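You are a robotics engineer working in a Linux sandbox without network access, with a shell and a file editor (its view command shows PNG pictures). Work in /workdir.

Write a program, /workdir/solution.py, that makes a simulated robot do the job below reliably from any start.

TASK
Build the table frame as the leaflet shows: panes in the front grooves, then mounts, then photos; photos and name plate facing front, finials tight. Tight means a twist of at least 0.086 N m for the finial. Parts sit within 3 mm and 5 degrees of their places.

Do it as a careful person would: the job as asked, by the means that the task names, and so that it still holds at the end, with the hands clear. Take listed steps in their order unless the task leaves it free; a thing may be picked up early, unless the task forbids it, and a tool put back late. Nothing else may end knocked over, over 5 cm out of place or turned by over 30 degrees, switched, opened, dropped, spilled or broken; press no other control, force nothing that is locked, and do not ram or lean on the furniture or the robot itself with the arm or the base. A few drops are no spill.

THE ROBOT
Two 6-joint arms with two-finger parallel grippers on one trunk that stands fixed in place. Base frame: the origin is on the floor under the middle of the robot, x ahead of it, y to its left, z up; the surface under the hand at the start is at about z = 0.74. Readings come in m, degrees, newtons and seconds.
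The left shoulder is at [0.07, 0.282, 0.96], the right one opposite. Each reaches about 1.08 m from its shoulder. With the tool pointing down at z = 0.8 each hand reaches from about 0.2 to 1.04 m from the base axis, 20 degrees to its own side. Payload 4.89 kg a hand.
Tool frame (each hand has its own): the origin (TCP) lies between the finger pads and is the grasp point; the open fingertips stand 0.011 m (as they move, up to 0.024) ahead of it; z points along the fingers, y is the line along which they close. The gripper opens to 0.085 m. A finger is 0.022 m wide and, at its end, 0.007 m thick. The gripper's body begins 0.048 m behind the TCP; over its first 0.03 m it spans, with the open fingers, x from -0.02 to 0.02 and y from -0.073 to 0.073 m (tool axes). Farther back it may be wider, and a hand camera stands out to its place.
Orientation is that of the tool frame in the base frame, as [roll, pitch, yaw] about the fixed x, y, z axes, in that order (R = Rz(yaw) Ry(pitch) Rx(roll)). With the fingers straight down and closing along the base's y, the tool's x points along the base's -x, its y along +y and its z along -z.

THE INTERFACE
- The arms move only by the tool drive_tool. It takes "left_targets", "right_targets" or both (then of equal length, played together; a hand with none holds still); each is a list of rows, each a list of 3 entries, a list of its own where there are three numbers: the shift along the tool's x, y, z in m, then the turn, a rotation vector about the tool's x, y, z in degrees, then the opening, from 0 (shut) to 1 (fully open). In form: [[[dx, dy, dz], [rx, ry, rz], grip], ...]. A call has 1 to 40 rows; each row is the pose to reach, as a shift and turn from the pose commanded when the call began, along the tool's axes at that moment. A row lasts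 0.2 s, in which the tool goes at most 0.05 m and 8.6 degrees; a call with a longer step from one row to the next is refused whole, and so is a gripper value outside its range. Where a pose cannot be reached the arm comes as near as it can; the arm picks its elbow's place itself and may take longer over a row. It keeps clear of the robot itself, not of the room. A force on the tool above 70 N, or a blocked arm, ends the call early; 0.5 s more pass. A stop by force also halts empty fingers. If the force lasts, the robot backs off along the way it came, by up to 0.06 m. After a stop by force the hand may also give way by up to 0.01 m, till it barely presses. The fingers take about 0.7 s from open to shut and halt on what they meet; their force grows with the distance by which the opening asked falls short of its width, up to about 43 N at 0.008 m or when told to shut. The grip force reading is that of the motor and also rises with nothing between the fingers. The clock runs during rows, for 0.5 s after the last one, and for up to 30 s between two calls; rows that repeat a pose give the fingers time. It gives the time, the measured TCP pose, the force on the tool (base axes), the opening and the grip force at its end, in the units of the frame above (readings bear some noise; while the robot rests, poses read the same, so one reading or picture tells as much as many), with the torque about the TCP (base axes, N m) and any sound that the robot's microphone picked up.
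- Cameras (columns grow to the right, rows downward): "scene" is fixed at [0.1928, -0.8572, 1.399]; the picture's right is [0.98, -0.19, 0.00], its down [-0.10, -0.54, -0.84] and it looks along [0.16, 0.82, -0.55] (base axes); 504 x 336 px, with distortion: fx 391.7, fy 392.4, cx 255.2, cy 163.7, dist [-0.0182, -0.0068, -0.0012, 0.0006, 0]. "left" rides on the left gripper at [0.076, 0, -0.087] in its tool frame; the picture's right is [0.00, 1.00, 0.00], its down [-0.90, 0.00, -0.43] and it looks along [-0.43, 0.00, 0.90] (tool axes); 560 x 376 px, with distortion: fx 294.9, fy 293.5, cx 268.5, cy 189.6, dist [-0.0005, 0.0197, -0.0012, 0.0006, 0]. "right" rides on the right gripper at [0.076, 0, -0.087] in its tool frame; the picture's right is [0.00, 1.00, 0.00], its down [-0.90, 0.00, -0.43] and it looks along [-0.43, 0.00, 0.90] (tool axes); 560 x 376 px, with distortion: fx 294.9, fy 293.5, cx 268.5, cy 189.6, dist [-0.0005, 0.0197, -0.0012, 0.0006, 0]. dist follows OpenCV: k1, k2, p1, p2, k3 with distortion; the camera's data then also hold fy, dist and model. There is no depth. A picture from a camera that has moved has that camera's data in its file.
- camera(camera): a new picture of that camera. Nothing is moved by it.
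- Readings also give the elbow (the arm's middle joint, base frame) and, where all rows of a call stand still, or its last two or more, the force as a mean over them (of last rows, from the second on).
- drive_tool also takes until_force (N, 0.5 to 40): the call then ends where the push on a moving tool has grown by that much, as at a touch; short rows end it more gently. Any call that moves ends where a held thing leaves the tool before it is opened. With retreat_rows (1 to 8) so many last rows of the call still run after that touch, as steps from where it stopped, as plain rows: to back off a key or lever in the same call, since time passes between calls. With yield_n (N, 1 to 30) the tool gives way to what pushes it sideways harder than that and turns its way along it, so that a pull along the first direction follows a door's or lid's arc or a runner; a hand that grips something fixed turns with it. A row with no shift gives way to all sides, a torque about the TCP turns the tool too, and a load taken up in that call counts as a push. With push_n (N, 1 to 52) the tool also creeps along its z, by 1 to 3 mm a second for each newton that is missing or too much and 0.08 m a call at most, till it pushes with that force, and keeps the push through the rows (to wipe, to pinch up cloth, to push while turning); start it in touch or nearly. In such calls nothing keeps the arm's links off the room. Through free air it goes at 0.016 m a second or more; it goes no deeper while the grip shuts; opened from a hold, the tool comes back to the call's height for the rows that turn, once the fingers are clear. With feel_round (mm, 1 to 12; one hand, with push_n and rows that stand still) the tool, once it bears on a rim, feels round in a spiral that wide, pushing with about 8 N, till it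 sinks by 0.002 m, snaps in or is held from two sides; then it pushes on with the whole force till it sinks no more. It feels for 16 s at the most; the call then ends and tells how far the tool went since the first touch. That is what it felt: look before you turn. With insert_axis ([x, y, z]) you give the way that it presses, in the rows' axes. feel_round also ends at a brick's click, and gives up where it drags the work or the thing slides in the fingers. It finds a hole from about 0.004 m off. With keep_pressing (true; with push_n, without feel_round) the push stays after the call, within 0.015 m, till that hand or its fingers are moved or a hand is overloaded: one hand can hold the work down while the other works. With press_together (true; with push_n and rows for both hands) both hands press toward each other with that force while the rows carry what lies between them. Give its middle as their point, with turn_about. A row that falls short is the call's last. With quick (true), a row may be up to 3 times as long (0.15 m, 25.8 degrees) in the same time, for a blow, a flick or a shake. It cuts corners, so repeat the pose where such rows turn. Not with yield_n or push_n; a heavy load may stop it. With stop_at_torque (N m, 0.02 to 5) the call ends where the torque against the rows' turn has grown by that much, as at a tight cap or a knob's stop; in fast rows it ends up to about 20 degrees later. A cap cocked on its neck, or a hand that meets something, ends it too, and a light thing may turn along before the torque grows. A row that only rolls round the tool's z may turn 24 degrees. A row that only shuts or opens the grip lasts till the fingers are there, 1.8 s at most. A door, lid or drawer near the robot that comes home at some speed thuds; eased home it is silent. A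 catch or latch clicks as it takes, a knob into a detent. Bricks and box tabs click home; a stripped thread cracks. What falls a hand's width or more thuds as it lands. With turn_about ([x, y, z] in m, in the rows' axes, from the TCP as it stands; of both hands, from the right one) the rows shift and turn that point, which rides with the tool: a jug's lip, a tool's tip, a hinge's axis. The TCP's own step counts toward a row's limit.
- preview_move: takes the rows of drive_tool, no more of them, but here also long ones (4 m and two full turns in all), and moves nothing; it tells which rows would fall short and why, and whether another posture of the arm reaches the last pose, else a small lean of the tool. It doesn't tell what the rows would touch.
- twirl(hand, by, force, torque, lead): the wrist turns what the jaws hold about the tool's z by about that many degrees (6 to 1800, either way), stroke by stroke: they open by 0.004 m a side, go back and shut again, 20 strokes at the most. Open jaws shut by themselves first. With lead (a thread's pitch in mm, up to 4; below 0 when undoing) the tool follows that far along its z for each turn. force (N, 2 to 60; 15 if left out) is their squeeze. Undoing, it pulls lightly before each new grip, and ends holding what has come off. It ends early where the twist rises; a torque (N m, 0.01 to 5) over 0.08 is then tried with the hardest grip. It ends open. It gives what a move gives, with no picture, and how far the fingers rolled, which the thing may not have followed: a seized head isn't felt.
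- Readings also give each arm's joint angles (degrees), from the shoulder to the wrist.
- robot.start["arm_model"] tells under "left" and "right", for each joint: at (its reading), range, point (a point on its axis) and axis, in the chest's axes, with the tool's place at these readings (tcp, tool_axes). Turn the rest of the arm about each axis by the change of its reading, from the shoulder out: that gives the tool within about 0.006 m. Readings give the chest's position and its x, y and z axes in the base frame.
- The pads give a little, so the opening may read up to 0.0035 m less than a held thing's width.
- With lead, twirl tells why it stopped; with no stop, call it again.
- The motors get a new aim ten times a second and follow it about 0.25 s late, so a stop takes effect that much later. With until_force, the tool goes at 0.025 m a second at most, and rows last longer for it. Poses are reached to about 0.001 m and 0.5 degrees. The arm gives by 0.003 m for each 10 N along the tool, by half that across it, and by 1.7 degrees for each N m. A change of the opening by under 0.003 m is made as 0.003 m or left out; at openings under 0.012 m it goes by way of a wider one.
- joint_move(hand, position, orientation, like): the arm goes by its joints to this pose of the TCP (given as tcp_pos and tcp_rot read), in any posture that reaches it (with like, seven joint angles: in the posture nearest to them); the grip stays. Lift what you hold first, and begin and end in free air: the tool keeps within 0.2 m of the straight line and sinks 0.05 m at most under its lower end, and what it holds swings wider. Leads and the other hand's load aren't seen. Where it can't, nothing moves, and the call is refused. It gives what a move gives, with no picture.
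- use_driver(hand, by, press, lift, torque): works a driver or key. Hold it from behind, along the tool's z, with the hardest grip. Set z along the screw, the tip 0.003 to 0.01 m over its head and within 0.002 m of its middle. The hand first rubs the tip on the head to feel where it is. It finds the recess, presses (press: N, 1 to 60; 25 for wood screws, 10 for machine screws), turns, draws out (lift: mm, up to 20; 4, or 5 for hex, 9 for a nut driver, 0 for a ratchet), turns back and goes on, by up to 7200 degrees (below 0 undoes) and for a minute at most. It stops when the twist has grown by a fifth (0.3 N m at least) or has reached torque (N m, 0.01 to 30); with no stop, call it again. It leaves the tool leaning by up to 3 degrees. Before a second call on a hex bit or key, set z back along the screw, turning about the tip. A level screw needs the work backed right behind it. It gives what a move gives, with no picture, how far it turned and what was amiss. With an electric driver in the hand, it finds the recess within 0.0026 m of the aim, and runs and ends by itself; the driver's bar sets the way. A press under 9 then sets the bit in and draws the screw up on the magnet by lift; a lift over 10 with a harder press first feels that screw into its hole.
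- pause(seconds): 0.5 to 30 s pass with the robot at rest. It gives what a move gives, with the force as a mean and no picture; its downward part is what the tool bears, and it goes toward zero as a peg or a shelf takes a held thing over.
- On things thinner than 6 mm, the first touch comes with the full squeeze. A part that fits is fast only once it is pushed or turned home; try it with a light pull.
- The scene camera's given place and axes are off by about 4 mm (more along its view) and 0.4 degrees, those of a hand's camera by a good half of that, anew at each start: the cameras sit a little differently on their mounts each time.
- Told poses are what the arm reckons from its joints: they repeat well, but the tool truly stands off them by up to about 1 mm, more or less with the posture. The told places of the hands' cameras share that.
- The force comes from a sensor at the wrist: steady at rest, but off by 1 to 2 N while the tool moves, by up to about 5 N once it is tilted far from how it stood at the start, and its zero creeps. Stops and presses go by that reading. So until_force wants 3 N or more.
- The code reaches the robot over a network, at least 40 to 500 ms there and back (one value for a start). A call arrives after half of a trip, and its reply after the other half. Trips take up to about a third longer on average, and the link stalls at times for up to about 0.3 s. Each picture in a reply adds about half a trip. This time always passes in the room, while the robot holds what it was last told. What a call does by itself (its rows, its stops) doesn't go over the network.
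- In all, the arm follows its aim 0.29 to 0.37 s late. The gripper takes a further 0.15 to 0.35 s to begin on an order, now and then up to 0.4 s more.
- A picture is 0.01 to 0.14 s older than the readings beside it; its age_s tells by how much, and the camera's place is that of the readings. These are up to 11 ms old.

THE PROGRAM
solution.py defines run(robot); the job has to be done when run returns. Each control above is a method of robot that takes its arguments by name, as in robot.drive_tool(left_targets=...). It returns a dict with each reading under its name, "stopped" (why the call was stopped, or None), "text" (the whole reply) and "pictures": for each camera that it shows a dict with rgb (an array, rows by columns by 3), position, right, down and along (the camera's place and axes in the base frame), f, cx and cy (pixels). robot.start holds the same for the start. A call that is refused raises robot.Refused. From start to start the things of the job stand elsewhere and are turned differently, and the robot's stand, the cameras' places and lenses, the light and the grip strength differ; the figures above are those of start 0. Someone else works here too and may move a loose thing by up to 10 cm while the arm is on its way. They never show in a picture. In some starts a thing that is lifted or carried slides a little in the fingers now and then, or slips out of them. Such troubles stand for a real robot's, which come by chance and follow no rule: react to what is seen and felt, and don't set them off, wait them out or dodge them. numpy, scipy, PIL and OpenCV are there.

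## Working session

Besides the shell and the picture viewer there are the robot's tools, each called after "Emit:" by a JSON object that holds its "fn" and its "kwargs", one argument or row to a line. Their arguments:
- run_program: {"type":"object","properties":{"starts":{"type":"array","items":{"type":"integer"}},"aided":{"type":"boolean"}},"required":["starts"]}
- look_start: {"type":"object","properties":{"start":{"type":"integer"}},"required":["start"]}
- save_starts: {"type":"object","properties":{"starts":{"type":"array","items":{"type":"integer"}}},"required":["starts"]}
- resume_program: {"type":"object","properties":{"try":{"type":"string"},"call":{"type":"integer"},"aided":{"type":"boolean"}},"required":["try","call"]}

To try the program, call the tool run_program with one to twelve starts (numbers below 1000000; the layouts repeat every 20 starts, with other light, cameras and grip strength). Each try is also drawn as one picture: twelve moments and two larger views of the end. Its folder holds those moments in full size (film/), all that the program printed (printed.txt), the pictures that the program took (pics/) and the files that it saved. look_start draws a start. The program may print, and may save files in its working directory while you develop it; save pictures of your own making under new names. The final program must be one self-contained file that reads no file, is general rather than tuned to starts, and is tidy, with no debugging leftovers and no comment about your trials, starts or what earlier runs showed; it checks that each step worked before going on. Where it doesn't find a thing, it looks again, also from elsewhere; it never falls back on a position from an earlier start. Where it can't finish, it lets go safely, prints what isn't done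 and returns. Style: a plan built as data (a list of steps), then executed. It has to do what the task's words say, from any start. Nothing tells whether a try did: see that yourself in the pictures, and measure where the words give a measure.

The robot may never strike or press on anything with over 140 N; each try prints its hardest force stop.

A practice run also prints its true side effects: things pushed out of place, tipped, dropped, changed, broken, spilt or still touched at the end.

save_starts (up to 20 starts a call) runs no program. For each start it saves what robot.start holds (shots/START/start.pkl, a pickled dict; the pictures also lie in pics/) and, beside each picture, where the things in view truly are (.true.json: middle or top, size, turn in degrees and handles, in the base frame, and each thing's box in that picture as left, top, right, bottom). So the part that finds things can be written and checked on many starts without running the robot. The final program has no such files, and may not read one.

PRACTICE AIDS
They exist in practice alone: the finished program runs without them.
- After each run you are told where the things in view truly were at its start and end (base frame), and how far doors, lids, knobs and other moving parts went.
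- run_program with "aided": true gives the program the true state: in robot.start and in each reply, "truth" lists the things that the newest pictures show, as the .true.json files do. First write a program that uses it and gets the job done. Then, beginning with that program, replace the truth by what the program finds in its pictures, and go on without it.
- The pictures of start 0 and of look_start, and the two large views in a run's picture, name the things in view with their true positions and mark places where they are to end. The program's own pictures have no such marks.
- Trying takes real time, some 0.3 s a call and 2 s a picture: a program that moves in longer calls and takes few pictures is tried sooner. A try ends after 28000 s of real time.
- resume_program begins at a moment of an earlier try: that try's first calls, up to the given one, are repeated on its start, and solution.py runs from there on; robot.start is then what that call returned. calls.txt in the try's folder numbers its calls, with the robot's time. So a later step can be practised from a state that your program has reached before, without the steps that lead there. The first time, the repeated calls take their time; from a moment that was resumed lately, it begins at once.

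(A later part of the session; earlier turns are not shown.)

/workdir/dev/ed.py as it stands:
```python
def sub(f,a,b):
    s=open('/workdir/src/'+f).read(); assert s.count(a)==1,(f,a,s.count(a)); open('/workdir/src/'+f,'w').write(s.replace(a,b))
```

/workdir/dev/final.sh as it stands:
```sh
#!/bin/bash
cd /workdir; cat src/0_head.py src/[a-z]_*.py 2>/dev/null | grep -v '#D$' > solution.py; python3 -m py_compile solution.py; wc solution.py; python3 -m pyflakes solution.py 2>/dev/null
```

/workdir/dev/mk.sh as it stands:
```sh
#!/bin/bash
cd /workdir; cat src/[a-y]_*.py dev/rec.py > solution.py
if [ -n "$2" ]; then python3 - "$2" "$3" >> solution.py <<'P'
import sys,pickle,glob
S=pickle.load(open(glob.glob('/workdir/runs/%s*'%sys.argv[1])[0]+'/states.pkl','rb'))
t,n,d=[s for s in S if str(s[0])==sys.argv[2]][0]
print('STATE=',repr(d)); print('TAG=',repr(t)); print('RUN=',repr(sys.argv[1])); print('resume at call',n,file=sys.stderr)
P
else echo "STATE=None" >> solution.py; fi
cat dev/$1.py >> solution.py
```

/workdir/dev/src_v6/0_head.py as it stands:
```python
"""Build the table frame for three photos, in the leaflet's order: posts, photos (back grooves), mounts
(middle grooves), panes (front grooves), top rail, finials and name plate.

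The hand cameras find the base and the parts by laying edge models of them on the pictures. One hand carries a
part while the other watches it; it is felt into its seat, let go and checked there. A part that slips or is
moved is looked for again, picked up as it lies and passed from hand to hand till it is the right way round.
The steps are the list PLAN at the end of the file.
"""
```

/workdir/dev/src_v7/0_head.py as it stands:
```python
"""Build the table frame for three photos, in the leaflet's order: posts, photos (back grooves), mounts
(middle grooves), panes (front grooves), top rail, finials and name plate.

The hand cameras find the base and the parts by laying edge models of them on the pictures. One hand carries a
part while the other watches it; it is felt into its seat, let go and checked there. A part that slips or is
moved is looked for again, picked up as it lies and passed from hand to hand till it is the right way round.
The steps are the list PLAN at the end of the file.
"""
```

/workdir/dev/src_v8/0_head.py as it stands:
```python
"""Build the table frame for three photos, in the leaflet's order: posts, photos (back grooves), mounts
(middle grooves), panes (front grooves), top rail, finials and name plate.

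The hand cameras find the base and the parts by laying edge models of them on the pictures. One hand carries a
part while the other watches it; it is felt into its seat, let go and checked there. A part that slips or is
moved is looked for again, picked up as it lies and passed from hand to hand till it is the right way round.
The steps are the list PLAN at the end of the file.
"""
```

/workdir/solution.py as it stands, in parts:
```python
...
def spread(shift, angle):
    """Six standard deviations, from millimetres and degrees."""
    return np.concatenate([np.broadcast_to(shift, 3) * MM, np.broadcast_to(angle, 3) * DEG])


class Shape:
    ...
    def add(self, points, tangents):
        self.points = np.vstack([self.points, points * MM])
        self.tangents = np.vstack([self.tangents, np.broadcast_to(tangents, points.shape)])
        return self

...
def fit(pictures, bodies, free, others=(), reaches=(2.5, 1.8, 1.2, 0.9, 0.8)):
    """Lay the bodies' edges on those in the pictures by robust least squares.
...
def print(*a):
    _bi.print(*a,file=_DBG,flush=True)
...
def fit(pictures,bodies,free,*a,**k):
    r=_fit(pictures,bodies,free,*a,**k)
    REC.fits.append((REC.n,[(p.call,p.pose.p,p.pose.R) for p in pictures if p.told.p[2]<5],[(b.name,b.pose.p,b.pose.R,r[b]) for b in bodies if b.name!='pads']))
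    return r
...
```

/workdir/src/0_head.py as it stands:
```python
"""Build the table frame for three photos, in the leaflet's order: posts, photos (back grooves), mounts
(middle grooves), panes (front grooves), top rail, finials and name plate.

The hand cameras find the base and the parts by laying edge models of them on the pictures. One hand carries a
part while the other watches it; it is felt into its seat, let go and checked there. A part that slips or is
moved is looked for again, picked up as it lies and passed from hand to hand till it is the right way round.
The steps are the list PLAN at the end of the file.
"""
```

```bash
cd /workdir && cat src/e_cell.py src/h_steps.py src/y_plan.py src/z_run.py
```

```text
# ---------------------------------------------------------------- the bench (mm from the middle of the base's top)

LOOKOUTS = [(0.40, 0.08), (0.30, 0.25), (0.52, 0.25)]
BASE_VIEWS = [(-60, 30, 280, 0, -10), (0, 130, 280, -90, 0), (-160, 120, 280, -35, 15)]
SIDE_VIEWS = [(-230, 250, 320, 10, 5), (-230, 400, 320, -10, 5), (-100, 420, 320, -20, 0),
              (10, 350, 320, 0, -5), (-100, 250, 320, 20, 0)]
FRONT_VIEWS = [(-130, 250, 280, -90, -5), (-230, 170, 270, -30, -5), (-190, 50, 280, 0, -20)]
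ROUND_VIEWS = [(0, 0, 360, 0, -22), (-130, -100, 360, 20, -8), (-130, 100, 360, -30, -8), (10, 150, 360, -90, -5),
               (90, 60, 360, -90, -18), (70, -90, 360, -70, -28)]
SEARCH_PLACES = [(-100, 0), (-100, 300), (-100, -300), (60, 0), (60, 330), (60, -330)]
CLEAR = POST_HEIGHT + RAIL_HEIGHT + FINIAL_HEIGHT + 15
MAT, TABLE, BACK_OF_MAT = -BASE_HEIGHT, -BASE_HEIGHT - 12, 150


class Cell:
    """The robot, the base of the frame, and the parts: loose ones, fallen ones not yet found, and those built in."""

    def __init__(self, robot):
        self.robot, self.readings = robot, robot.start
        self.arms = {1: Arm(self, "left"), -1: Arm(self, "right")}
        self.base, self.fixtures, self.first_pictures = None, [], []
        self.loose, self.fallen, self.built, self.failed_grips = [], [], {}, []

    def at(self, x=0.0, y=0.0, z=0.0, yaw=0.0):
        """A pose given in millimetres and degrees from the middle of the base's top."""
        return self.base.pose @ Pose(mm(x, y, z), turn(EZ, yaw))

    def hand_at(self, x, y, z, yaw=0.0, lean=0.0):
        return self.at(x, y, z) @ Pose(R=pointing(yaw, lean))

    def offset(self, pose):
        """Where a pose is from the middle of the base's top, in millimetres."""
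        return self.base.pose.inverse()(pose.p) / MM

    def level(self, z):
        return self.base.pose.p[2] + z * MM

    def arm_for(self, pose):
        return self.arms[1 if self.offset(pose)[1] > 0 else -1]

    @property
    def laden(self):
        """The arm that holds something, or None."""
        return next((arm for arm in self.arms.values() if arm.load), None)

    @property
    def frame(self):
        return [self.base, *self.built.values()]

    @property
    def known(self):
        return self.frame + self.fixtures + self.loose

    def obstacles(self, but=None):
        """Points on all that a hand has to keep off. The leaflet behind the mat counts as a wall that leans back."""
        wall = mm(*((BACK_OF_MAT + 16 + 0.55 * z, y, MAT + z) for y in range(-500, 501, 10) for z in range(0, 240, 10)))
        return cKDTree(np.vstack([self.base.pose(wall)] + [body.bulk for body in self.known if body is not but]))

    def has_failed(self, hand):
        return any(hand.near(failed, 8, 12) for failed in self.failed_grips)

    def spots(self, x_range, y_range, spacing, z=MAT):
        return self.base.pose(level_grid(mm(*x_range), mm(*sorted(y_range)), z * MM, spacing))

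    def viewing_hand(self, arm, x, y, z, yaw, lean):
        """The hand's pose for this place of the camera, given as for the left arm and mirrored for the right."""
        hand = self.hand_at(x, y * arm.side, z, yaw * arm.side, lean)
        return hand.shifted(-hand.R @ CAMERA.p)

    def view(self, arm, *viewpoint):
        arm.go(self.viewing_hand(arm, *viewpoint))
        return arm.look()

    def park(self, arm):
        home = Pose((0.42, 0.45 * arm.side, 1.122), pointing(-45 * arm.side))
        if not arm.tool.near(home, 5, 5):
            arm.go(home)

    def tour(self, views, x=0.0, y=0.0):
        """The pictures of each arm from those of these views, counted from (x, y), that it can reach."""
        pictures = {side: [] for side in self.arms}
        for side, arm in self.arms.items():
            for dx, dy, *rest in views if y * side > -130 else []:
                viewpoint = x + dx, y * side + dy, *rest
                if arm.posture(self.viewing_hand(arm, *viewpoint)).in_reach:
                    self.park(arm.other)
                    arm.opening = FULL_OPENING
                    with contextlib.suppress(Trouble):
                        pictures[side].append(self.view(arm, *viewpoint))
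        return pictures

    def find_base(self):
        """Look from one place after another, till what is seen has the base's shape from all round."""
        R = pointing(0, -20)
        for (x, y), arm in itertools.product(LOOKOUTS, self.arms.values()):
            arm.mount.pose, arm.other.mount.pose = Pose(), Pose()
            self.park(arm.other)
            arm.go(Pose((x, y * arm.side, 1.24) - R @ CAMERA.p, R))
            pose = find_board([arm.look()], 80, 360, 0.78)
            if pose:
                self.base = Body("base", base_shape(), pose)
                pictures = self.tour(BASE_VIEWS + SIDE_VIEWS)
                self.first_pictures = pictures[1] + pictures[-1]
                if all(pictures.values()) and calibrate([self.base], self.first_pictures) > 0.6:
                    return pictures
        raise Missing("the base of the frame is nowhere to be seen")

    def side_parts(self, pictures):
        found = []
        for side in pictures:
            spots = self.spots((-200, BACK_OF_MAT), (170 * side, 470 * side), 2.5)
            for finder in (find_posts, find_sheets):
                found += finder(pictures[side], spots, self.base.pose.R)
        return found

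    def front_parts(self, pictures):
        pictures = pictures[1] + pictures[-1]
        found = find_plate(pictures, self.spots((-270, -50), (-120, 120), 2), self.base.pose.R)
        finials = find_finials(pictures, self.spots((-280, -50), (-330, 330), 2), self.frame)
        found += off_the_plate(finials, self.loose + [plate for _, plate in found])
        if ("rail", 0) not in self.built:
            found += find_rail(pictures, self.level(MAT), self.frame)
        return found

    def note(self, found):
        """Take what was found in place of what was known of these kinds."""
        kinds = {part.name for _, part in found}
        self.loose = [part for part in self.loose if part.name not in kinds] + [part for _, part in found]
        print("  found", [(p.name[:6], round(s, 2), *np.round(self.offset(p.pose)[:2]).astype(int).tolist(), int(p.pose.tilt)) for s, p in found])  #D

    def survey(self):
        """Find the base, fit the cameras to it, and find the parts and what they stand in."""
        pictures = self.find_base()
        self.note(self.side_parts({side: pictures[side][len(BASE_VIEWS):] for side in pictures}))
        calibrate([self.base] + self.loose, self.first_pictures)
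        pictures = self.tour(FRONT_VIEWS)
        self.first_pictures += pictures[1] + pictures[-1]
        self.note(self.front_parts(pictures))
        self.fixtures = [Body("jig", jig_shape(), self.base.pose)]
        self.fixtures += [Body("holder", holder_shape(part.name), part.pose)
                          for part in self.loose if part.name not in ("rail", "finial")]

    def lose(self, part, pose):
        """Note that a part is out of hand and has to be found again; it was last at this pose."""
        for arm in self.arms.values():
            if arm.load is part:
                arm.load = None
        self.loose = [other for other in self.loose if other is not part]
        part.pose = pose
        self.fallen.append(part)

    def regain(self, part, astray):
        """Note that a part that was out of hand is known to be at its pose."""
        self.fallen.remove(part)
        self.loose.append(part)
        part.astray = astray

    def seek(self, part, seat=None):
        """Look all round the place where a part was last. Returns whether it was found; it is then a loose part."""
        x, y, _ = self.offset(Pose(part.middle))
        pictures = self.tour(ROUND_VIEWS, np.clip(x, -100, 60), np.clip(y, -420, 420))
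        pictures = pictures[1] + pictures[-1]
        print("  VIEWS", repr(part.name), [p.call for p in pictures])  #D
        fit(pictures, self.frame + self.loose, {picture.slack: spread(0.5, 0.05) for picture in pictures})
        found = self.find_upright(part, pictures, seat)
        if not found:
            found, part.sureness = self.find_stray(part.name, pictures, x, y), 0.1
        if found:
            ways = [Pose()] if part.name.endswith(("post", "finial")) else ways_round(part.name)
            turns = [np.linalg.norm(part.pose.step_to(found.pose @ way)[3:]) for way in ways]
            part.pose = found.pose @ ways[np.argmin(turns)]
            part.astray = not part.pose.near(part.home, 2.5, 3)
            print("  sought", part.name, self.offset(part.pose), pp(part.pose)[3:], part.astray)  #D
            self.loose.append(part)
        return bool(found)

    def find_upright(self, part, pictures, seat):
        """The part, if it has fallen straight down: into its seat, or back to where it came from."""
        for guess, within, sideways in ((seat, 30, grid()), (part.home, 100, grid(x=(3, 1), y=(8, 1), pitch=(4, 0.5)))):
            if not guess or np.linalg.norm((part.pose.p - guess.p)[:2]) > within * MM:
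                continue
            found = Part(part.name, guess)
            share = settle(found, pictures, spread(1, 1.5), self.known, [*misfits(part.name), (sideways, 0.05)])
            print("  guess", round(share, 2), st(guess.step_to(found.pose)))  #D
            empty = guess is part.home and lacks_brass(pictures, found)
            if share > 0.6 and guess.step_to(found.pose)[2] > -2 * MM and not empty:
                return found
        return None

    def could_rest(self, points, gap):
        """Whether a thing with these points on its surface lies within the gap of a support, and is sunk in none."""
        lowest = points[:, 2].min()
        if lowest < self.level(TABLE - 4) or any(body.shape.depth(body.own(points)) > 4 * MM for body in self.frame):
            return False
        return lowest < self.level(MAT) + gap or any(body.shape.distance(body.own(points)) < gap for body in self.known)

    def find_stray(self, kind, pictures, x, y):
        """A part of this kind near (x, y) that is none of the known ones, or None."""
        found, x_range, y_range = [], (-260, BACK_OF_MAT), (y - 260, y + 260)
        if kind == "finial":
            for z in (MAT, TABLE, 0, POST_HEIGHT + RAIL_HEIGHT, POST_HEIGHT + STUD):
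                found += find_finials(pictures, self.spots((-45, 45) if z >= 0 else x_range, y_range, 2, z), self.frame)
            found = off_the_plate(found, self.loose)
        else:
            low, high = self.at(x - 250, y - 280, TABLE - 4).p, self.at(min(x + 250, 280), y + 280, 290).p
            part = locate(kind, pictures, self.first_pictures, low, high, self.known, self.could_rest)
            if part or not kind.endswith("post"):
                return part and levelled(part, pictures, [self.level(z) for z in (MAT, TABLE, 0)], self.known)
            found = find_posts(pictures, self.spots(x_range, y_range, 2.5), self.base.pose.R)
        known = np.array([body.pose.p for body in self.known])
        print("  strays", [(p.name, round(s, 2), *np.round(self.offset(p.pose)).astype(int).tolist(), int(p.pose.tilt)) for s, p in distinct(found)])  #D
        new = [part for _, part in distinct(found) if part.name == kind and cdist(known, [part.pose.p]).min() > 14 * MM]
        return min(new, key=lambda part: np.linalg.norm(self.offset(part.pose)[:2] - (x, y)), default=None)

    def nearest(self, kind, pose):
        """The loose part of this kind to use at a pose, one that is astray before all others.
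        If none is known, it is looked for where such parts stand, and then all over the bench."""
        def at_hand():
            parts = [part for part in self.loose if part.name == kind]
            return min(parts, key=lambda part: (not part.astray, np.linalg.norm(part.pose.p - pose.p)), default=None)

        in_front = kind in ("rail", "finial", "name plate")
        finder, usual = (self.front_parts, FRONT_VIEWS) if in_front else (self.side_parts, SIDE_VIEWS)
        for views in (usual, FRONT_VIEWS + SIDE_VIEWS):
            if not at_hand():
                self.note(finder(self.tour(views)))
        if at_hand() or any(self.seek(Part(kind, self.at(x, y, MAT))) for x, y in SEARCH_PLACES):
            return at_hand()
        raise Missing(f"no {kind} is to be seen")


# ---------------------------------------------------------------- the steps

TIGHT = 0.12


def post_tops(cell):
    posts = {place: part for (kind, place), part in cell.built.items() if kind.endswith("post")}
    return np.array([cell.offset(posts[place].pose @ Pose(mm(0, 0, POST_HEIGHT))) for place in sorted(posts)])


def seat_for(cell, kind, place):
    """Where a part belongs. Parts that go on the posts follow these as they were seen to stand."""
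    if kind.endswith("post"):
        return cell.at(0, POST_Y[place], 0, 180 if place == len(POST_Y) - 1 else 0)
    if kind == "name plate":
        return cell.at(SLOT_X, 0, -SLOT_DEPTH)
    tops = post_tops(cell)
    if kind == "finial":
        return cell.at(*tops[place] + (0, 0, RAIL_HEIGHT + FINIAL_WAIST))
    if kind == "rail":
        slope, x = np.polyfit(tops[:, 1], tops[:, 0], 1)
        return cell.at(x, tops[:, 1].mean(), POST_HEIGHT, -np.arctan(slope) / DEG)
    (x, y, _), (dx, dy, _) = tops[place:place + 2].mean(axis=0), tops[place] - tops[place + 1]
    groove = {"pane": -1, "mount": 0}.get(kind, 1)
    return cell.at(x + groove * GROOVE_PITCH, y, 0, -np.arctan2(dx, dy) / DEG)


def set_post(cell, kind, seat):
    arm = fetch(cell, kind, seat)
    feel_in(cell, arm, seat, Fitting(TENON + 12, TENON, 6, (0.45, 0.45)))
    lower(arm, seat, force=15)
    return confirm(cell, arm, release(cell, arm, 38), seat)


def slide_sheet(cell, kind, seat):
    """A sheet with a neighbour behind it is let go just above that one, and slides down the rest."""
    arm = fetch(cell, kind, seat)
    feel_in(cell, arm, seat, Fitting(POST_HEIGHT + STUD + 12, POST_HEIGHT, SHEET_WIDTH / 2, (0.45, 0.6)))
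    if kind.endswith("photo"):
        lower(arm, seat, force=5)
    else:
        tips = arm.held.inverse()(mm((-11, 0, fingertip(3)), (11, 0, fingertip(3))))[:, 2].min() / MM
        lower(arm, seat, height=SHEET_HEIGHT - tips + 1.5)
    return confirm(cell, arm, release(cell, arm, 14), seat)


def lay_rail(cell, kind, seat):
    arm = fetch(cell, kind, seat)
    feel_in(cell, arm, seat, Fitting(STUD + 12, STUD, POST_Y[0], (0.7, 0.5)))
    lower(arm, seat, force=10)
    return confirm(cell, arm, release(cell, arm, 36), seat)


def set_plate(cell, kind, seat):
    """The slot is too close to the frame for fingers on the plate's faces, so they hold its ends."""
    arm = fetch(cell, kind, seat)
    feel_in(cell, arm, seat, Fitting(SLOT_DEPTH + 12, SLOT_DEPTH, PLATE_WIDTH / 2, (0.5, 0.4)))
    lower(arm, seat, force=6)
    return confirm(cell, arm, release(cell, arm, FULL_OPENING), seat)


def pick_finial(cell, seat):
    """Pick up a finial: from straight above if it is on its foot and has room, else in any way, as astray."""
    finial = cell.nearest("finial", seat)
    arm = cell.arm_for(finial.pose)
    if not finial.astray:
        inspect(cell, arm, finial)
    if finial.pose.tilt < 20:
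        finial.pose, usual = Pose(finial.pose.p), usual_grip("finial", arm)
        grips = [usual._replace(hand=Pose(R=turn(EZ, yaw * arm.side)) @ usual.hand) for yaw in (0, 20, -20, 45, 70, 90)]
        with contextlib.suppress(Missing):
            pick_up(cell, [arm], finial, grips)
            arm.held, finial.astray = Pose(arm.held.p, usual.hand.R.T), False
            return arm
    finial.astray = True
    return pick_up(cell, [arm, arm.other], finial, finial_grips(finial))


def fetch_finial(cell, seat):
    """Get a finial into a hand from straight above; one that lies is stood on its foot first. Returns the arm."""
    for _ in range(7):
        arm = cell.laden or pick_finial(cell, seat)
        if not arm.load.astray:
            return arm
        stand_up(cell, arm)
    raise Trouble("the finial does not stay on its foot")


def screw_finial(cell, kind, seat):
    """Set the finial on the end of its stud and twirl it down till the twist has risen."""
    thread = STUD - RAIL_HEIGHT
    fitting = Fitting(thread + 12, thread, 0, (0.5, 0.5))
    started = [part for part in cell.loose if np.linalg.norm((part.pose.p - seat.p)[:2]) < 8 * MM]
    if started:
        arm, finial = cell.arm_for(seat), started[0]
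        cell.park(arm.other)
        finial.pose = seat.at_height(finial.pose.p[2])
        take(cell, arm, finial, usual_grip(kind, arm))
    else:
        arm = fetch_finial(cell, seat)
        carry(cell, arm, seat @ Pose(mm(0, 0, fitting.above)))
        watch(cell, arm, viewpoint_for(cell, arm, kind, seat))
        cell.park(arm.other)
        steady(arm, seat @ Pose(mm(0, 0, thread + 3)), fitting)
        arm.shift(z=-12, step=1, until_force=4)
        print("  on stud", st(seat.step_to(arm.load_pose)))  #D
    finial, centred = arm.load, arm.tool
    cell.lose(finial, arm.load_pose)
    arm.opening = FINIAL_WIDTH + 9
    for _ in range(4):
        reply = arm.call("twirl", hand=arm.name, by=900, lead=1.0, torque=TIGHT)
        print("  twirl", st(centred.step_to(arm.tool)), reply["stopped"])  #D
        arm.aim = arm.tool
        if reply["stopped"]:
            break
        arm.move(centred.at_height(arm.tool.p[2]))
    if "torque" not in (reply["stopped"] or ""):
        raise Trouble("the finial does not come tight")
    arm.move(backed(arm.aim, 60), step=15)
    return confirm(cell, arm, finial, seat)


# ---------------------------------------------------------------- the plan

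Step = namedtuple("Step", "action kind place")

PLAN = [
    Step(set_post, "double post", 2), Step(set_post, "end post", 3),
    Step(set_post, "double post", 1), Step(set_post, "end post", 0),
    Step(slide_sheet, "hill photo", 0), Step(slide_sheet, "boat photo", 1), Step(slide_sheet, "sunset photo", 2),
    *(Step(slide_sheet, "mount", bay) for bay in range(3)),
    *(Step(slide_sheet, "pane", bay) for bay in range(3)),
    Step(lay_rail, "rail", 0),
    *(Step(screw_finial, "finial", place) for place in (1, 0, 2, 3)),
    Step(set_plate, "name plate", 0),
]
ATTEMPTS = 12


def perform(cell, step):
    """Do one step. After a mishap the hands stand back, what has fallen is found, and the step is tried anew."""
    seat, tries_with_load = seat_for(cell, step.kind, step.place), 0
    for attempt in range(ATTEMPTS):
        try:
            if attempt:
                stand_back(cell)
            if tries_with_load >= 3:
                put_down(cell)
            while cell.fallen:
                part = cell.fallen[0]
                found = cell.seek(part, seat)
                cell.fallen.remove(part)
                if found and step.kind not in ("finial", "name plate") and part.pose.near(seat, 2.5, 4):
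                    cell.loose.remove(part)
                    return part, seat
            return step.action(cell, step.kind, seat), seat
        except (Trouble, cell.robot.Refused) as trouble:
            print(f"{step.kind} {step.place + 1}: {trouble}")
            tries_with_load = tries_with_load + 1 if cell.laden else 0
    raise Missing(f"the {step.kind} could not be fitted in {ATTEMPTS} attempts")


def build(cell):
    for step in PLAN:
        if (step.kind, step.place) in cell.built: continue  #D
        print("STEP", step.kind, step.place, REC.n)  #D
        part, seat = perform(cell, step)
        part.pose = Pose([*part.pose.p[:2], seat.p[2]], seat.R)
        cell.built[step.kind, step.place] = part
        cell.failed_grips.clear()
        snapshot(cell, PLAN.index(step))  #D


def run(robot):
    cell = Cell(robot)
    try:
        cell.survey()
        build(cell)
    except (Trouble, Missing, robot.Refused) as trouble:
        print(f"Stopping: {trouble}")
    for tidy_up in (stand_back, put_down) if cell.base else ():
        with contextlib.suppress(Trouble, robot.Refused):
            tidy_up(cell)
    undone = [f"{step.kind} {step.place + 1}" for step in PLAN if (step.kind, step.place) not in cell.built]
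    print("Not done: " + ", ".join(undone) if undone else "The frame is built.")
```

```bash
cd /workdir && bash dev/final.sh; awk 'length>120 {print FILENAME": "FNR": "$0}' solution.py; ls v | head -80; ls runs | tail -20
```

```text
  2166  13235 105695 solution.py
solution.py: 1139:             tried.append((fit(pictures, [flat], {flat: spread([0.01, 3, 3], [3, 0.01, 0.01])}, known, reaches)[flat], flat))
a.png
a0.png
a1.png
b.png
c.png
scene0.png
scene1.png
scene2.png
scene3.png
scene4.png
024_start221
024_start222
024_start223
024_start224
024_start225
024_start226
024_start227
025_start164
025_start165
025_start166
025_start167
025_start168
025_start169
025_start170
025_start171
026_start166
027_start166
028_start166
029_start165
030_start165
```

```bash
cd /workdir && cat src/a_vision.py
```

```text
import contextlib
import copy
import functools
import itertools
from collections import namedtuple

import cv2
import numpy as np
from scipy import ndimage
from scipy.spatial import cKDTree
from scipy.spatial.distance import cdist
from scipy.spatial.transform import Rotation

MM = 0.001
DEG = np.pi / 180
EX, EY, EZ = np.eye(3)


# ---------------------------------------------------------------- geometry

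def turn(axis, degrees):
    return Rotation.from_rotvec(np.multiply(axis, degrees * DEG)).as_matrix()


def rotvec(R):
    return Rotation.from_matrix(R).as_rotvec()


def unit(v):
    return v / np.maximum(np.linalg.norm(v, axis=-1, keepdims=True), 1e-12)


def angle_between(a, b):
    return np.arccos(np.clip(a @ b, -1, 1)) / DEG


def swing(a, b):
    """The shortest turn that takes the direction a to the direction b."""
    return turn(unit(np.cross(a, b)), angle_between(a, b))


def mm(*values):
    return np.array(values, float) * MM


class Pose:
    """A place p and an orientation R; a @ b chains two poses, a(points) maps points."""

    def __init__(self, p=(0, 0, 0), R=None):
        self.p = np.array(p, float)
        self.R = np.eye(3) if R is None else np.array(R, float)

    def __matmul__(self, other):
        return Pose(self(other.p), self.R @ other.R)

    def __call__(self, points):
        return np.asarray(points, float) @ self.R.T + self.p

    def inverse(self):
        return Pose(-self.R.T @ self.p, self.R.T)

    def shifted(self, shift):
        return Pose(self.p + shift, self.R)

    def at_height(self, z):
        return Pose([*self.p[:2], z], self.R)

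    def nudged(self, step):
        """Shifted and turned by six small numbers, given along its own axes."""
        return self @ Pose(step[:3], Rotation.from_rotvec(step[3:]).as_matrix())

    def step_to(self, other):
        relative = self.inverse() @ other
        return np.concatenate([relative.p, rotvec(relative.R)])

    def own_steps(self, steps):
        """Steps of the frame that this pose is given in, as steps along its own axes."""
        shifts = steps[:, :3] + Rotation.from_rotvec(steps[:, 3:]).apply(self.p) - self.p
        return np.c_[shifts @ self.R, steps[:, 3:] @ self.R]

    @property
    def yaw(self):
        return np.arctan2(self.R[1, 0], self.R[0, 0]) / DEG

    @property
    def tilt(self):
        return angle_between(self.R[:, 2], EZ)

    def near(self, other, shift, angle):
        step = self.step_to(other)
        return np.linalg.norm(step[:3]) < shift * MM and np.linalg.norm(step[3:]) < angle * DEG


def spread(shift, angle):
    """Six standard deviations, from millimetres and degrees."""
    return np.concatenate([np.broadcast_to(shift, 3) * MM, np.broadcast_to(angle, 3) * DEG])


class Shape:
    """Points along the edges of a thing, and the blocks that it is made of (built in mm)."""

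    def __init__(self, clear=False):
        self.clear = clear
        self.points = np.zeros((0, 3))
        self.tangents = np.zeros((0, 3))
        self.blocks = np.zeros((0, 2, 3))

    def add(self, points, tangents):
        self.points = np.vstack([self.points, points * MM])
        self.tangents = np.vstack([self.tangents, np.broadcast_to(tangents, points.shape)])
        return self

    def line(self, a, b, gap):
        a, b = np.array(a, float), np.array(b, float)
        count = max(1, round(np.linalg.norm(b - a) / gap))
        return self.add(a + np.outer((np.arange(count) + 0.5) / count, b - a), unit(b - a))

    def loop(self, corners, gap):
        for a, b in zip(corners, corners[1:] + corners[:1]):
            self.line(a, b, gap)
        return self

    def rectangle(self, x, y, z, half_x, half_y, gap):
        signs = ((-1, -1), (1, -1), (1, 1), (-1, 1))
        return self.loop([(x + i * half_x, y + j * half_y, z) for i, j in signs], gap)

    def circle(self, centre, radius, count):
        angles = np.arange(count) * 2 * np.pi / count
        spokes = np.outer(np.cos(angles), EX) + np.outer(np.sin(angles), EY)
        return self.add(np.array(centre) + radius * spokes, np.cross(EZ, spokes))

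    def prism(self, outline, low, high, gap, upright_gap):
        for z in (low, high):
            self.loop([(x, y, z) for x, y in outline], gap)
        for x, y in outline:
            self.line((x, y, low), (x, y, high), upright_gap)
        return self

    def block(self, low, high):
        self.blocks = np.concatenate([self.blocks, np.sort([low, high], axis=0)[None] * MM])
        return self

    def box(self, half_x, half_y, low, high, gap):
        outline = [(-half_x, -half_y), (half_x, -half_y), (half_x, half_y), (-half_x, half_y)]
        return self.prism(outline, low, high, gap, gap)

    def solid_box(self, half_x, half_y, low, high, gap):
        return self.box(half_x, half_y, low, high, gap).block((-half_x, -half_y, low), (half_x, half_y, high))

    def bulk(self):
        """Points all over its surface."""
        faces = [self.points]
        for low, high in self.blocks:
            ticks = [np.linspace(a, b, int((b - a) / (5 * MM)) + 2) for a, b in zip(low, high)]
            points = np.stack(np.meshgrid(*ticks), axis=-1).reshape(-1, 3)
            faces.append(points[((points == low) | (points == high)).any(axis=1)])
        return np.vstack(faces)

    def distance(self, points):
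        """From its blocks to the nearest of the points."""
        outside = np.maximum(self.blocks[:, :1] - points, points - self.blocks[:, 1:]).clip(0)
        return np.sqrt((outside * outside).sum(axis=-1).min(initial=1))

    def depth(self, points):
        """How far the deepest of the points lies within its blocks."""
        return np.minimum(points - self.blocks[:, :1], self.blocks[:, 1:] - points).min(axis=-1).max(initial=-1)

    def edges(self, eye):
        return self.points, self.tangents

    def hides(self, eye, points):
        """Which points lie behind a block as seen from eye (all in the shape's axes)."""
        if self.clear or not len(self.blocks):
            return np.zeros(len(points), bool)
        rays = points - eye
        rays[np.abs(rays) < 1e-9] = 1e-9
        shrunk = self.blocks + np.array([[0.03 * MM], [-0.03 * MM]])
        reach = (shrunk[:, :, None, :] - eye) / rays
        enter, leave = reach.min(axis=1).max(axis=2), reach.max(axis=1).min(axis=2)
        return ((enter < leave) & (enter < 1) & (leave > 0)).any(axis=0)


class TurnedShape(Shape):
    """A solid of revolution about z from its profile [(z, radius), ...]; its only edge is its outline."""

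    def __init__(self, profile):
        super().__init__()
        self.profile = np.array(profile, float) * MM
        corners = np.vstack([(self.profile[0, 0], 0), self.profile])
        slopes = np.arctan2(*np.diff(corners, axis=0).T[::-1])
        rings = []
        for i, (a, b) in enumerate(zip(corners[1:], corners[2:])):
            rings += [(*a, slope) for slope in np.arange(slopes[i], slopes[i + 1], -8 * DEG)]
            rings += [(*(a + t * (b - a)), slopes[i + 1]) for t in np.arange(0, 1, MM / np.linalg.norm(b - a))]
        z, radius, slope = np.array(rings).T[:, :, None, None]
        angles = np.arange(0, 360, 6) * DEG
        spokes = np.outer(np.cos(angles), EX) + np.outer(np.sin(angles), EY)
        self.skin = z * EZ + radius * spokes
        self.normals = np.cos(slope) * spokes - np.sin(slope) * EZ
        self.points = self.skin[::3, ::4].reshape(-1, 3)

    def edges(self, eye):
        facing = ((eye - self.skin) * self.normals).sum(axis=-1) > 0
        rim = facing != np.roll(facing, 1, axis=1)
        rim[1:] |= facing[1:] != facing[:-1]
        points, normals = self.skin[rim], self.normals[rim]
        path = points + np.arange(1, 25, 2)[:, None, None] * MM * unit(eye - points)
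        radius = np.interp(path[..., 2], *self.profile.T, left=0, right=0)
        free = (np.linalg.norm(path[..., :2], axis=-1) > radius - 0.3 * MM).all(axis=0)
        return points[free], unit(np.cross(normals, eye - points))[free]


class Body:
    def __init__(self, name, shape, pose):
        self.name, self.shape, self.pose = name, shape, pose

    @property
    def bulk(self):
        return self.pose(self.shape.bulk)

    def own(self, points):
        """The points in its own axes."""
        return self.pose.inverse()(points)


# ---------------------------------------------------------------- pictures

class Picture:
    """One picture of a hand camera. mount.pose corrects its told place, slack the arm's own error."""

    def __init__(self, data, mount, screens=()):
        axes = np.array([data["right"], data["down"], data["along"]], float).T
        self.told = Pose(data["position"], Rotation.from_matrix(axes).as_matrix())
        self.mount, self.screens = mount, list(screens)
        self.slack = Body("slack", None, Pose())
        self.focal = np.array([data["f"], data.get("fy", data["f"])])
        self.centre = np.array([data["cx"], data["cy"]])
        self.dist = np.array(data.get("dist", np.zeros(5)), float)
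        self.rgb = np.array(data["rgb"], np.uint8)
        self.size = np.array(self.rgb.shape[1::-1])

    def layers(self):
        """Its brightness and two tints."""
        red, green, blue = cv2.split(np.float32(self.rgb))
        light = 0.3 * red + 0.59 * green + 0.11 * blue
        tints = [cv2.GaussianBlur(t, (0, 0), 0.7) for t in (0.8 * (red - green), 0.5 * (blue - light))]
        return [cv2.GaussianBlur(light, (0, 0), 0.5), *tints]

    @functools.lru_cache(20)
    def splines(self):
        return [ndimage.spline_filter(layer, output=np.float32) for layer in self.layers()]

    @functools.lru_cache(14)
    def slopes(self, blur):
        """How steeply the blurred layers rise along the rows and along the columns."""
        layers, offsets = cv2.merge(self.layers()), np.arange(-7, 8)
        bell = cv2.getGaussianKernel(len(offsets), blur).ravel()
        ramp = bell * offsets / blur ** 2 * np.hypot(blur, 1)
        return cv2.sepFilter2D(layers, -1, ramp, bell), cv2.sepFilter2D(layers, -1, bell, ramp)

    @property
    def pose(self):
        return self.told @ self.mount.pose @ self.slack.pose

    @property
    def drift(self):
        """What takes a told pose of the hand to its true one."""
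        return self.pose @ (self.told @ self.mount.pose).inverse()

    def project(self, points):
        local = self.pose.inverse()(points)
        depth = np.maximum(local[..., 2], 1e-3)
        x, y = np.clip(local[..., 0] / depth, -3, 3), np.clip(local[..., 1] / depth, -3, 3)
        k1, k2, p1, p2, k3 = self.dist
        r = np.minimum(x * x + y * y, 2.0)
        gain = 1 + r * (k1 + r * (k2 + r * k3))
        bent = np.stack([x * gain + 2 * p1 * x * y + p2 * (r + 2 * x * x),
                         y * gain + 2 * p2 * x * y + p1 * (r + 2 * y * y)], axis=-1)
        return bent * self.focal + self.centre

    def segments(self):
        """Its straight edges, each as the two rays to its ends."""
        detector, found = cv2.createLineSegmentDetector(), [np.zeros((0, 1, 4))]
        light, *tints = self.layers()
        for layer in (light, *(2 * t + 128 for t in tints)):
            lines = detector.detect(layer.clip(0, 255).astype(np.uint8))[0]
            found += [] if lines is None else [lines]
        ends = np.vstack(found).reshape(-1, 2, 2)
        ends = ends[np.linalg.norm(ends[:, 1] - ends[:, 0], axis=1) > 15]
        plain = cv2.undistortPoints(((ends - self.centre) / self.focal).reshape(-1, 1, 2), np.eye(3), self.dist)
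        return unit(np.dstack([plain.reshape(-1, 2, 2), np.ones((len(ends), 2))]) @ self.pose.R.T)

    def inside(self, pixels, border=3):
        return ((pixels > border) & (pixels < self.size - 1 - border)).all(axis=-1)

    def sees(self, points, others=()):
        seen = self.inside(self.project(points))
        eye = self.pose.p
        for body in [*self.screens, *others]:
            seen[seen] = ~body.shape.hides(body.own(eye), body.own(points[seen]))
        return seen

    def colours(self, points):
        pixels = np.clip(np.rint(self.project(points)).astype(int), 0, self.size - 1)
        return self.rgb[pixels[..., 1], pixels[..., 0]].astype(float)

    def edge_samples(self, body, others=()):
        """The body's edge points in view (own axes), with the picture's unit normals to the edges."""
        points, tangents = body.shape.edges(body.own(self.pose.p))
        seen = self.sees(body.pose(points), [body] + [b for b in others if b is not body])
        points, tangents = points[seen], tangents[seen]
        along = self.project(body.pose(points + MM * tangents)) - self.project(body.pose(points))
        long_enough = np.linalg.norm(along, axis=1) > 0.15
        return points[long_enough], unit(along[long_enough])[:, ::-1] * (1, -1)

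    def edge_pixels(self, bodies, others):
        """Where the edge points of these bodies show, with the normals to the edges."""
        samples = [(body, *self.edge_samples(body, others)) for body in bodies]
        return (np.vstack([self.project(body.pose(points)) for body, points, _ in samples]),
                np.vstack([normals for _, _, normals in samples]))

    def edge_strength(self, pixels, normals, blur):
        """From 0 to 1: how clearly an edge with these normals runs through these pixels (a table of them)."""
        by_x, by_y = (cv2.remap(slope, np.float32(pixels), None, cv2.INTER_LINEAR) for slope in self.slopes(blur))
        nx, ny = np.float32(normals[..., :1]), np.float32(normals[..., 1:])
        across = np.linalg.norm(by_x * nx + by_y * ny, axis=-1)
        along = np.linalg.norm(by_x * ny - by_y * nx, axis=-1)
        clear = np.maximum(across - along, 0)
        return clear / (clear + 5) * self.inside(pixels, 1)

    def nearest_edges(self, pixels, normals, reach):
        """How far along each normal the likeliest edge lies (pixels), and its strength from 0 to 1."""
        offsets = np.arange(-np.ceil(2 * reach) - 1.5, np.ceil(2 * reach) + 1.6, 0.5)
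        tangents = normals[:, ::-1] * (1, -1)
        grid = (pixels[:, None, None] + offsets[None, :, None, None] * normals[:, None, None]
                + np.array([-1.0, 0.0, 1.0])[None, None, :, None] * tangents[:, None, None])
        profiles = np.stack([ndimage.map_coordinates(s, [grid[..., 1], grid[..., 0]], prefilter=False,
                                                     mode="nearest").mean(axis=2) for s in self.splines()], -1)
        slope = np.linalg.norm(profiles[:, 2:] - profiles[:, :-2], axis=-1)
        before, here, after = slope[:, :-2], slope[:, 1:-1], slope[:, 2:]
        offsets = offsets[2:-2]
        merit = ((here >= before) & (here > after)) * here / (here + 10) * np.exp(-0.5 * (offsets / reach) ** 2)
        pick = np.arange(len(pixels)), merit.argmax(axis=1)
        a, b, c = before[pick], here[pick], after[pick]
        fraction = np.clip(0.5 * (a - c) / np.minimum(a - 2 * b + c, -1e-6), -0.5, 0.5)
        return offsets[pick[1]] + 0.5 * fraction, (merit[pick] > 0) * b * b / (b * b + 16)


def edge_scores(pictures, points, tangents, blur):
    """For each row of a table of edge points: how clearly these edges show in the pictures, from 0 to 1."""
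    total, views = np.zeros(len(points)), np.zeros(len(points))
    tangents = np.broadcast_to(tangents, points.shape)
    for picture in pictures:
        seen = np.flatnonzero(picture.sees(points.mean(axis=1)))
        for rows in np.array_split(seen, points[seen].size // 200000 + 1) if len(seen) else []:
            pixels = picture.project(points[rows])
            normals = unit(picture.project(points[rows] + MM * tangents[rows]) - pixels)[..., ::-1] * (1, -1)
            total[rows] += picture.edge_strength(pixels, normals, blur).mean(axis=1)
            views[rows] += picture.inside(pixels, 1).mean(axis=1)
    return total / (views + 0.5)


def line_scores(pictures, lines):
    spans = lines[:, 1:] - lines[:, :1]
    return edge_scores(pictures, lines[:, :1] + np.linspace(0.1, 0.9, 6)[:, None] * spans, unit(spans), 0.8)


def space_lines(pictures):
    """For each straight edge in the pictures, the line in space (two ends) that they agree on best."""
    segments, lines = [picture.segments() for picture in pictures], []
    for picture, own in zip(pictures, segments):
        eye, sources, guesses = picture.pose.p, [], []
        for other, theirs in zip(pictures, segments):
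            normals, width = np.cross(theirs[:, 0], theirs[:, 1]), (theirs[:, 0] * theirs[:, 1]).sum(axis=1)
            depths = ((normals @ (other.pose.p - eye)) / (own @ normals.T + 1e-12)).transpose(0, 2, 1)
            mine, their = np.nonzero(((depths > 0.08) & (depths < 0.8)).all(axis=2))
            ends = eye + own[mine] * depths[mine, their, :, None]
            toward = unit(ends.mean(axis=1, keepdims=True) - other.pose.p)
            overlap = ((toward * theirs[their]).sum(axis=-1) > width[their, None]).all(axis=1)
            sources.append(mine[overlap])
            guesses.append(ends[overlap])
        sources, guesses = np.concatenate(sources), np.vstack(guesses)
        order = np.argsort(-line_scores(pictures, guesses))
        lines.append(guesses[order[np.unique(sources[order], return_index=True)[1]]])
    return np.vstack(lines)


def search(body, pictures, steps, others=(), blur=1.0):
    """Move the body by that one of the steps (rows of six, own axes) where its edges show best."""
    turns = Rotation.from_rotvec(steps[:, 3:]).as_matrix()
    score, count = np.zeros(len(steps)), 0
    for picture in pictures:
        points, normals = picture.edge_samples(body, others)
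        if not len(points):
            continue
        stride = len(points) // 250 + 1
        for part in np.array_split(np.arange(len(steps)), len(steps) // 300 + 1):
            moved = points[::stride] @ turns[part].transpose(0, 2, 1) + steps[part, None, :3]
            strength = picture.edge_strength(picture.project(body.pose(moved)), normals[::stride], blur)
            score[part] += stride * strength.sum(axis=1)
        count += len(points)
    if count:
        body.pose = body.pose.nudged(steps[score.argmax()])
    return score.max() / max(count, 1)


def grid(**ranges):
    """All steps within +-reach at the given spacing: x, y, z in mm and roll, pitch, yaw in degrees."""
    axes = []
    for name, scale in zip(("x", "y", "z", "roll", "pitch", "yaw"), spread(1, 1)):
        reach, spacing = ranges.get(name, (0, 1))
        count = round(reach / spacing)
        axes.append(np.arange(-count, count + 1) * spacing * scale)
    return np.array(list(itertools.product(*axes)))


def fit(pictures, bodies, free, others=(), reaches=(2.5, 1.8, 1.2, 0.9, 0.8)):
    """Lay the bodies' edges on those in the pictures by robust least squares.

    free maps whatever may move (bodies, camera mounts, slacks) to its six standard deviations.
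    Returns for each body the share of its edge points in view that found an edge."""
    column = {body: 6 * i for i, body in enumerate(free)}
    start = {body: body.pose for body in free}
    prior = np.concatenate(list(free.values())) ** -2.0
    share = {}
    for reach in reaches:
        matrix = np.diag(prior)
        vector = -prior * np.concatenate([start[body].step_to(body.pose) for body in free])
        tally = {body: np.zeros(2) for body in bodies}
        for picture, body in itertools.product(pictures, bodies):
            points, normals = picture.edge_samples(body, [*bodies, *others])
            if not len(points):
                continue
            world = body.pose(points)
            offset, strength = picture.nearest_edges(picture.project(world), normals, reach)
            tally[body] += (strength * (np.abs(offset) < 0.9)).sum(), len(points)
            weight = strength / (1 + (offset / (0.6 * reach)) ** 2) ** 2 / 0.6 ** 2
            local = picture.pose.inverse()(world)
            pull = normals * picture.focal / local[:, 2:]
            pull = np.c_[pull, -(pull * local[:, :2]).sum(axis=1) / local[:, 2]]
            own = pull @ picture.pose.R.T @ body.pose.R
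            by_camera = -np.c_[pull, np.cross(local, pull)]
            rows = np.zeros((len(points), len(prior)))
            for mover, block in ((body, np.c_[own, np.cross(points, own)]),
                                 (picture.mount, by_camera), (picture.slack, by_camera)):
                if mover in column:
                    rows[:, column[mover]:column[mover] + 6] = block
            matrix += rows.T @ (rows * weight[:, None])
            vector += rows.T @ (weight * offset)
        steps = np.linalg.solve(matrix, vector)
        for body, first in column.items():
            body.pose = body.pose.nudged(steps[first:first + 6])
        share = {body: found / max(total, 20) for body, (found, total) in tally.items()}
    return share


def settle(body, pictures, freedom, others, searches):
    """Fit a body where it is thought to be. Each of the searches (steps, margin) counts only if it
    fits better by its margin, since close edges are easily taken for one another."""
    start, tried = body.pose, []
    for steps, margin in [(grid(), 0), *searches]:
        body.pose = start
        search(body, pictures, steps, others, blur=0.8)
        share = fit(pictures, [body], {body: freedom}, others, reaches=(1.2, 0.9, 0.8))[body]
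        tried.append((share - margin, share, body.pose))
    _, share, body.pose = max(tried, key=lambda result: result[0])
    return share
```

```bash
cd /workdir && python3 - <<'P'
import sys
sys.path.insert(0,'dev')
from ed import sub
sub('d_find.py','''            tried.append((fit(pictures, [flat], {flat: spread([0.01, 3, 3], [3, 0.01, 0.01])}, known, reaches)[flat], flat))
''','''            in_plane = spread([0.01, 3, 3], [3, 0.01, 0.01])
            tried.append((fit(pictures, [flat], {flat: in_plane}, known, reaches)[flat], flat))
''')
P
bash dev/final.sh; awk 'length>120' solution.py; python3 - <<'P'
import ast,re
s=open('/workdir/solution.py').read()
t=ast.parse(s)
names=set()
for n in ast.walk(t):
    if isinstance(n,(ast.FunctionDef,ast.ClassDef)): names.add(n.name)
for n in t.body:
    if isinstance(n,ast.Assign):
        for x in ast.walk(n):
            if isinstance(x,ast.Name) and isinstance(x.ctx,ast.Store): names.add(x.id)
for n in sorted(names):
    c=len(re.findall(r'\b'+n+r'\b',s))
    if c<2: print('unused',n)
# unused locals
for f in ast.walk(t):
    if isinstance(f,ast.FunctionDef):
        st={x.id for x in ast.walk(f) if isinstance(x,ast.Name) and isinstance(x.ctx,ast.Store)}|{a.arg for a in f.args.args}
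        ld={x.id for x in ast.walk(f) if isinstance(x,ast.Name) and isinstance(x.ctx,ast.Load)}
        u=st-ld-{'_','self'}
        if u: print(f.name,u)
P
cp solution.py dev/final_v9.py; cat dev/e13.py dev/e10.py; bash dev/mk.sh e13 029_start165 seek36; sed -i "s/^RUN= '029_start165'/RUN= '025_start165'/" solution.py; grep -n "^RUN=\|^TAG=" solution.py; cat runs/030_start165/printed.txt | tail -40
```

```text
  2167  13238 105727 solution.py
unused __call__
unused __matmul__
unused run
edges {'eye'}
import traceback
def run(robot):
    r=Rec(robot); cell=Cell(r)
    try:
        try:
            if STATE: restore(cell,STATE)
            else: cell.survey(); snapshot(cell,'survey')
            step=next(s for s in PLAN if (s.kind,s.place) not in cell.built); globals()["ATTEMPTS"]=7; perform(cell,step); print("STEP DONE")
        except (Trouble, Missing, robot.Refused) as trouble:
            print(f"Stopping: {trouble}"); print(traceback.format_exc())
        for tidy_up in (stand_back, put_down) if cell.base else ():
            with contextlib.suppress(Trouble, robot.Refused):
                tidy_up(cell)
        print('UNDONE',[f"{step.kind} {step.place + 1}" for step in PLAN if (step.kind, step.place) not in cell.built])
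    except Exception: print(traceback.format_exc())
    finally: r.save()
import traceback
def run(robot):
    r=Rec(robot); cell=Cell(r)
    try:
        try:
            if STATE: restore(cell,STATE)
            else: cell.survey(); snapshot(cell,'survey')
            build(cell)
        except (Trouble, Missing, robot.Refused) as trouble:
            print(f"Stopping: {trouble}"); print(traceback.format_exc())
        for tidy_up in (stand_back, put_down) if cell.base else ():
            with contextlib.suppress(Trouble, robot.Refused):
                tidy_up(cell)
        print('UNDONE',[f"{step.kind} {step.place + 1}" for step in PLAN if (step.kind, step.place) not in cell.built])
    except Exception: print(traceback.format_exc())
    finally: r.save()
2261:TAG= 'seek36'
2262:RUN= '025_start165'resume at call 36
```

Emit:
{"fn": "resume_program", "kwargs": {
  "try": "029_start165",
  "call": 381
}}

```text
start 165: the program ran to its end; ended at 1760 s after 321 calls; force stops 0; side effects: none; picture: runs/031_start165/film.png
truly, at the start (base frame, m): end post middle [0.317, 0.2, 0.835], turned -90.0 degrees; double grooved post middle [0.417, 0.2, 0.835], turned -90.0 degrees; double grooved post middle [0.417, -0.3, 0.835], turned -90.0 degrees; end post middle [0.317, -0.3, 0.835], turned -90.0 degrees; small pane middle [0.302, 0.315, 0.815], turned -90.0 degrees; small window mount middle [0.562, 0.315, 0.815], turned -90.0 degrees; hill photo middle [0.417, -0.422, 0.815], turned -90.0 degrees; small pane middle [0.387, 0.315, 0.815], turned -90.0 degrees; small window mount middle [0.562, 0.195, 0.815], turned -90.0 degrees; boat photo middle [0.532, -0.408, 0.815], turned -90.0 degrees; small pane middle [0.472, 0.315, 0.815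], turned -90.0 degrees; small window mount middle [0.562, -0.29, 0.815], turned -90.0 degrees; sunset photo middle [0.302, -0.408, 0.815], turned -90.0 degrees; top rail middle [0.363, -0.022, 0.758], turned -92.0 degrees; name plate middle [0.299, -0.05, 0.767], turned -90.0 degrees; finial middle [0.314, 0.117, 0.762], turned 114.0 degrees
truly, at the end (base frame, m): end post middle [0.461, 0.103, 0.845], turned -90.0 degrees; double grooved post middle [0.461, 0.002, 0.845], turned -90.0 degrees; double grooved post middle [0.462, -0.099, 0.845], turned -90.0 degrees; end post middle [0.462, -0.2, 0.845], turned 90.0 degrees; small pane middle [0.302, 0.316, 0.815], turned -90.0 degrees; small window mount middle [0.565, 0.106, 0.797], turned 97.0 degrees; hill photo middle [0.468, 0.052, 0.845], turned -90.0 degrees; small pane middle [0.387, 0.316, 0.815], turned -90.0 degrees; small window mount middle [0.461, 0.052, 0.845], turned -90.0 degrees; boat photo middle [0.468, -0.049, 0.845], turned -90.0 degrees; small pane middle [0.472, 0.316, 0.815], turned -90.0 degrees; small window mount middle [0.461, -0.049, 0.845], turned -90.0 degrees; sunset photo middle [0.469, -0.15, 0.845], turned -90.0 degrees; top rail middle [0.363, -0.021, 0.758], turned -92.0 degrees; name plate middle [0.299, -0.049, 0.767], turned -90.0 degrees; finial middle [0.314, 0.118, 0.763], turned 114.0 degrees
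```

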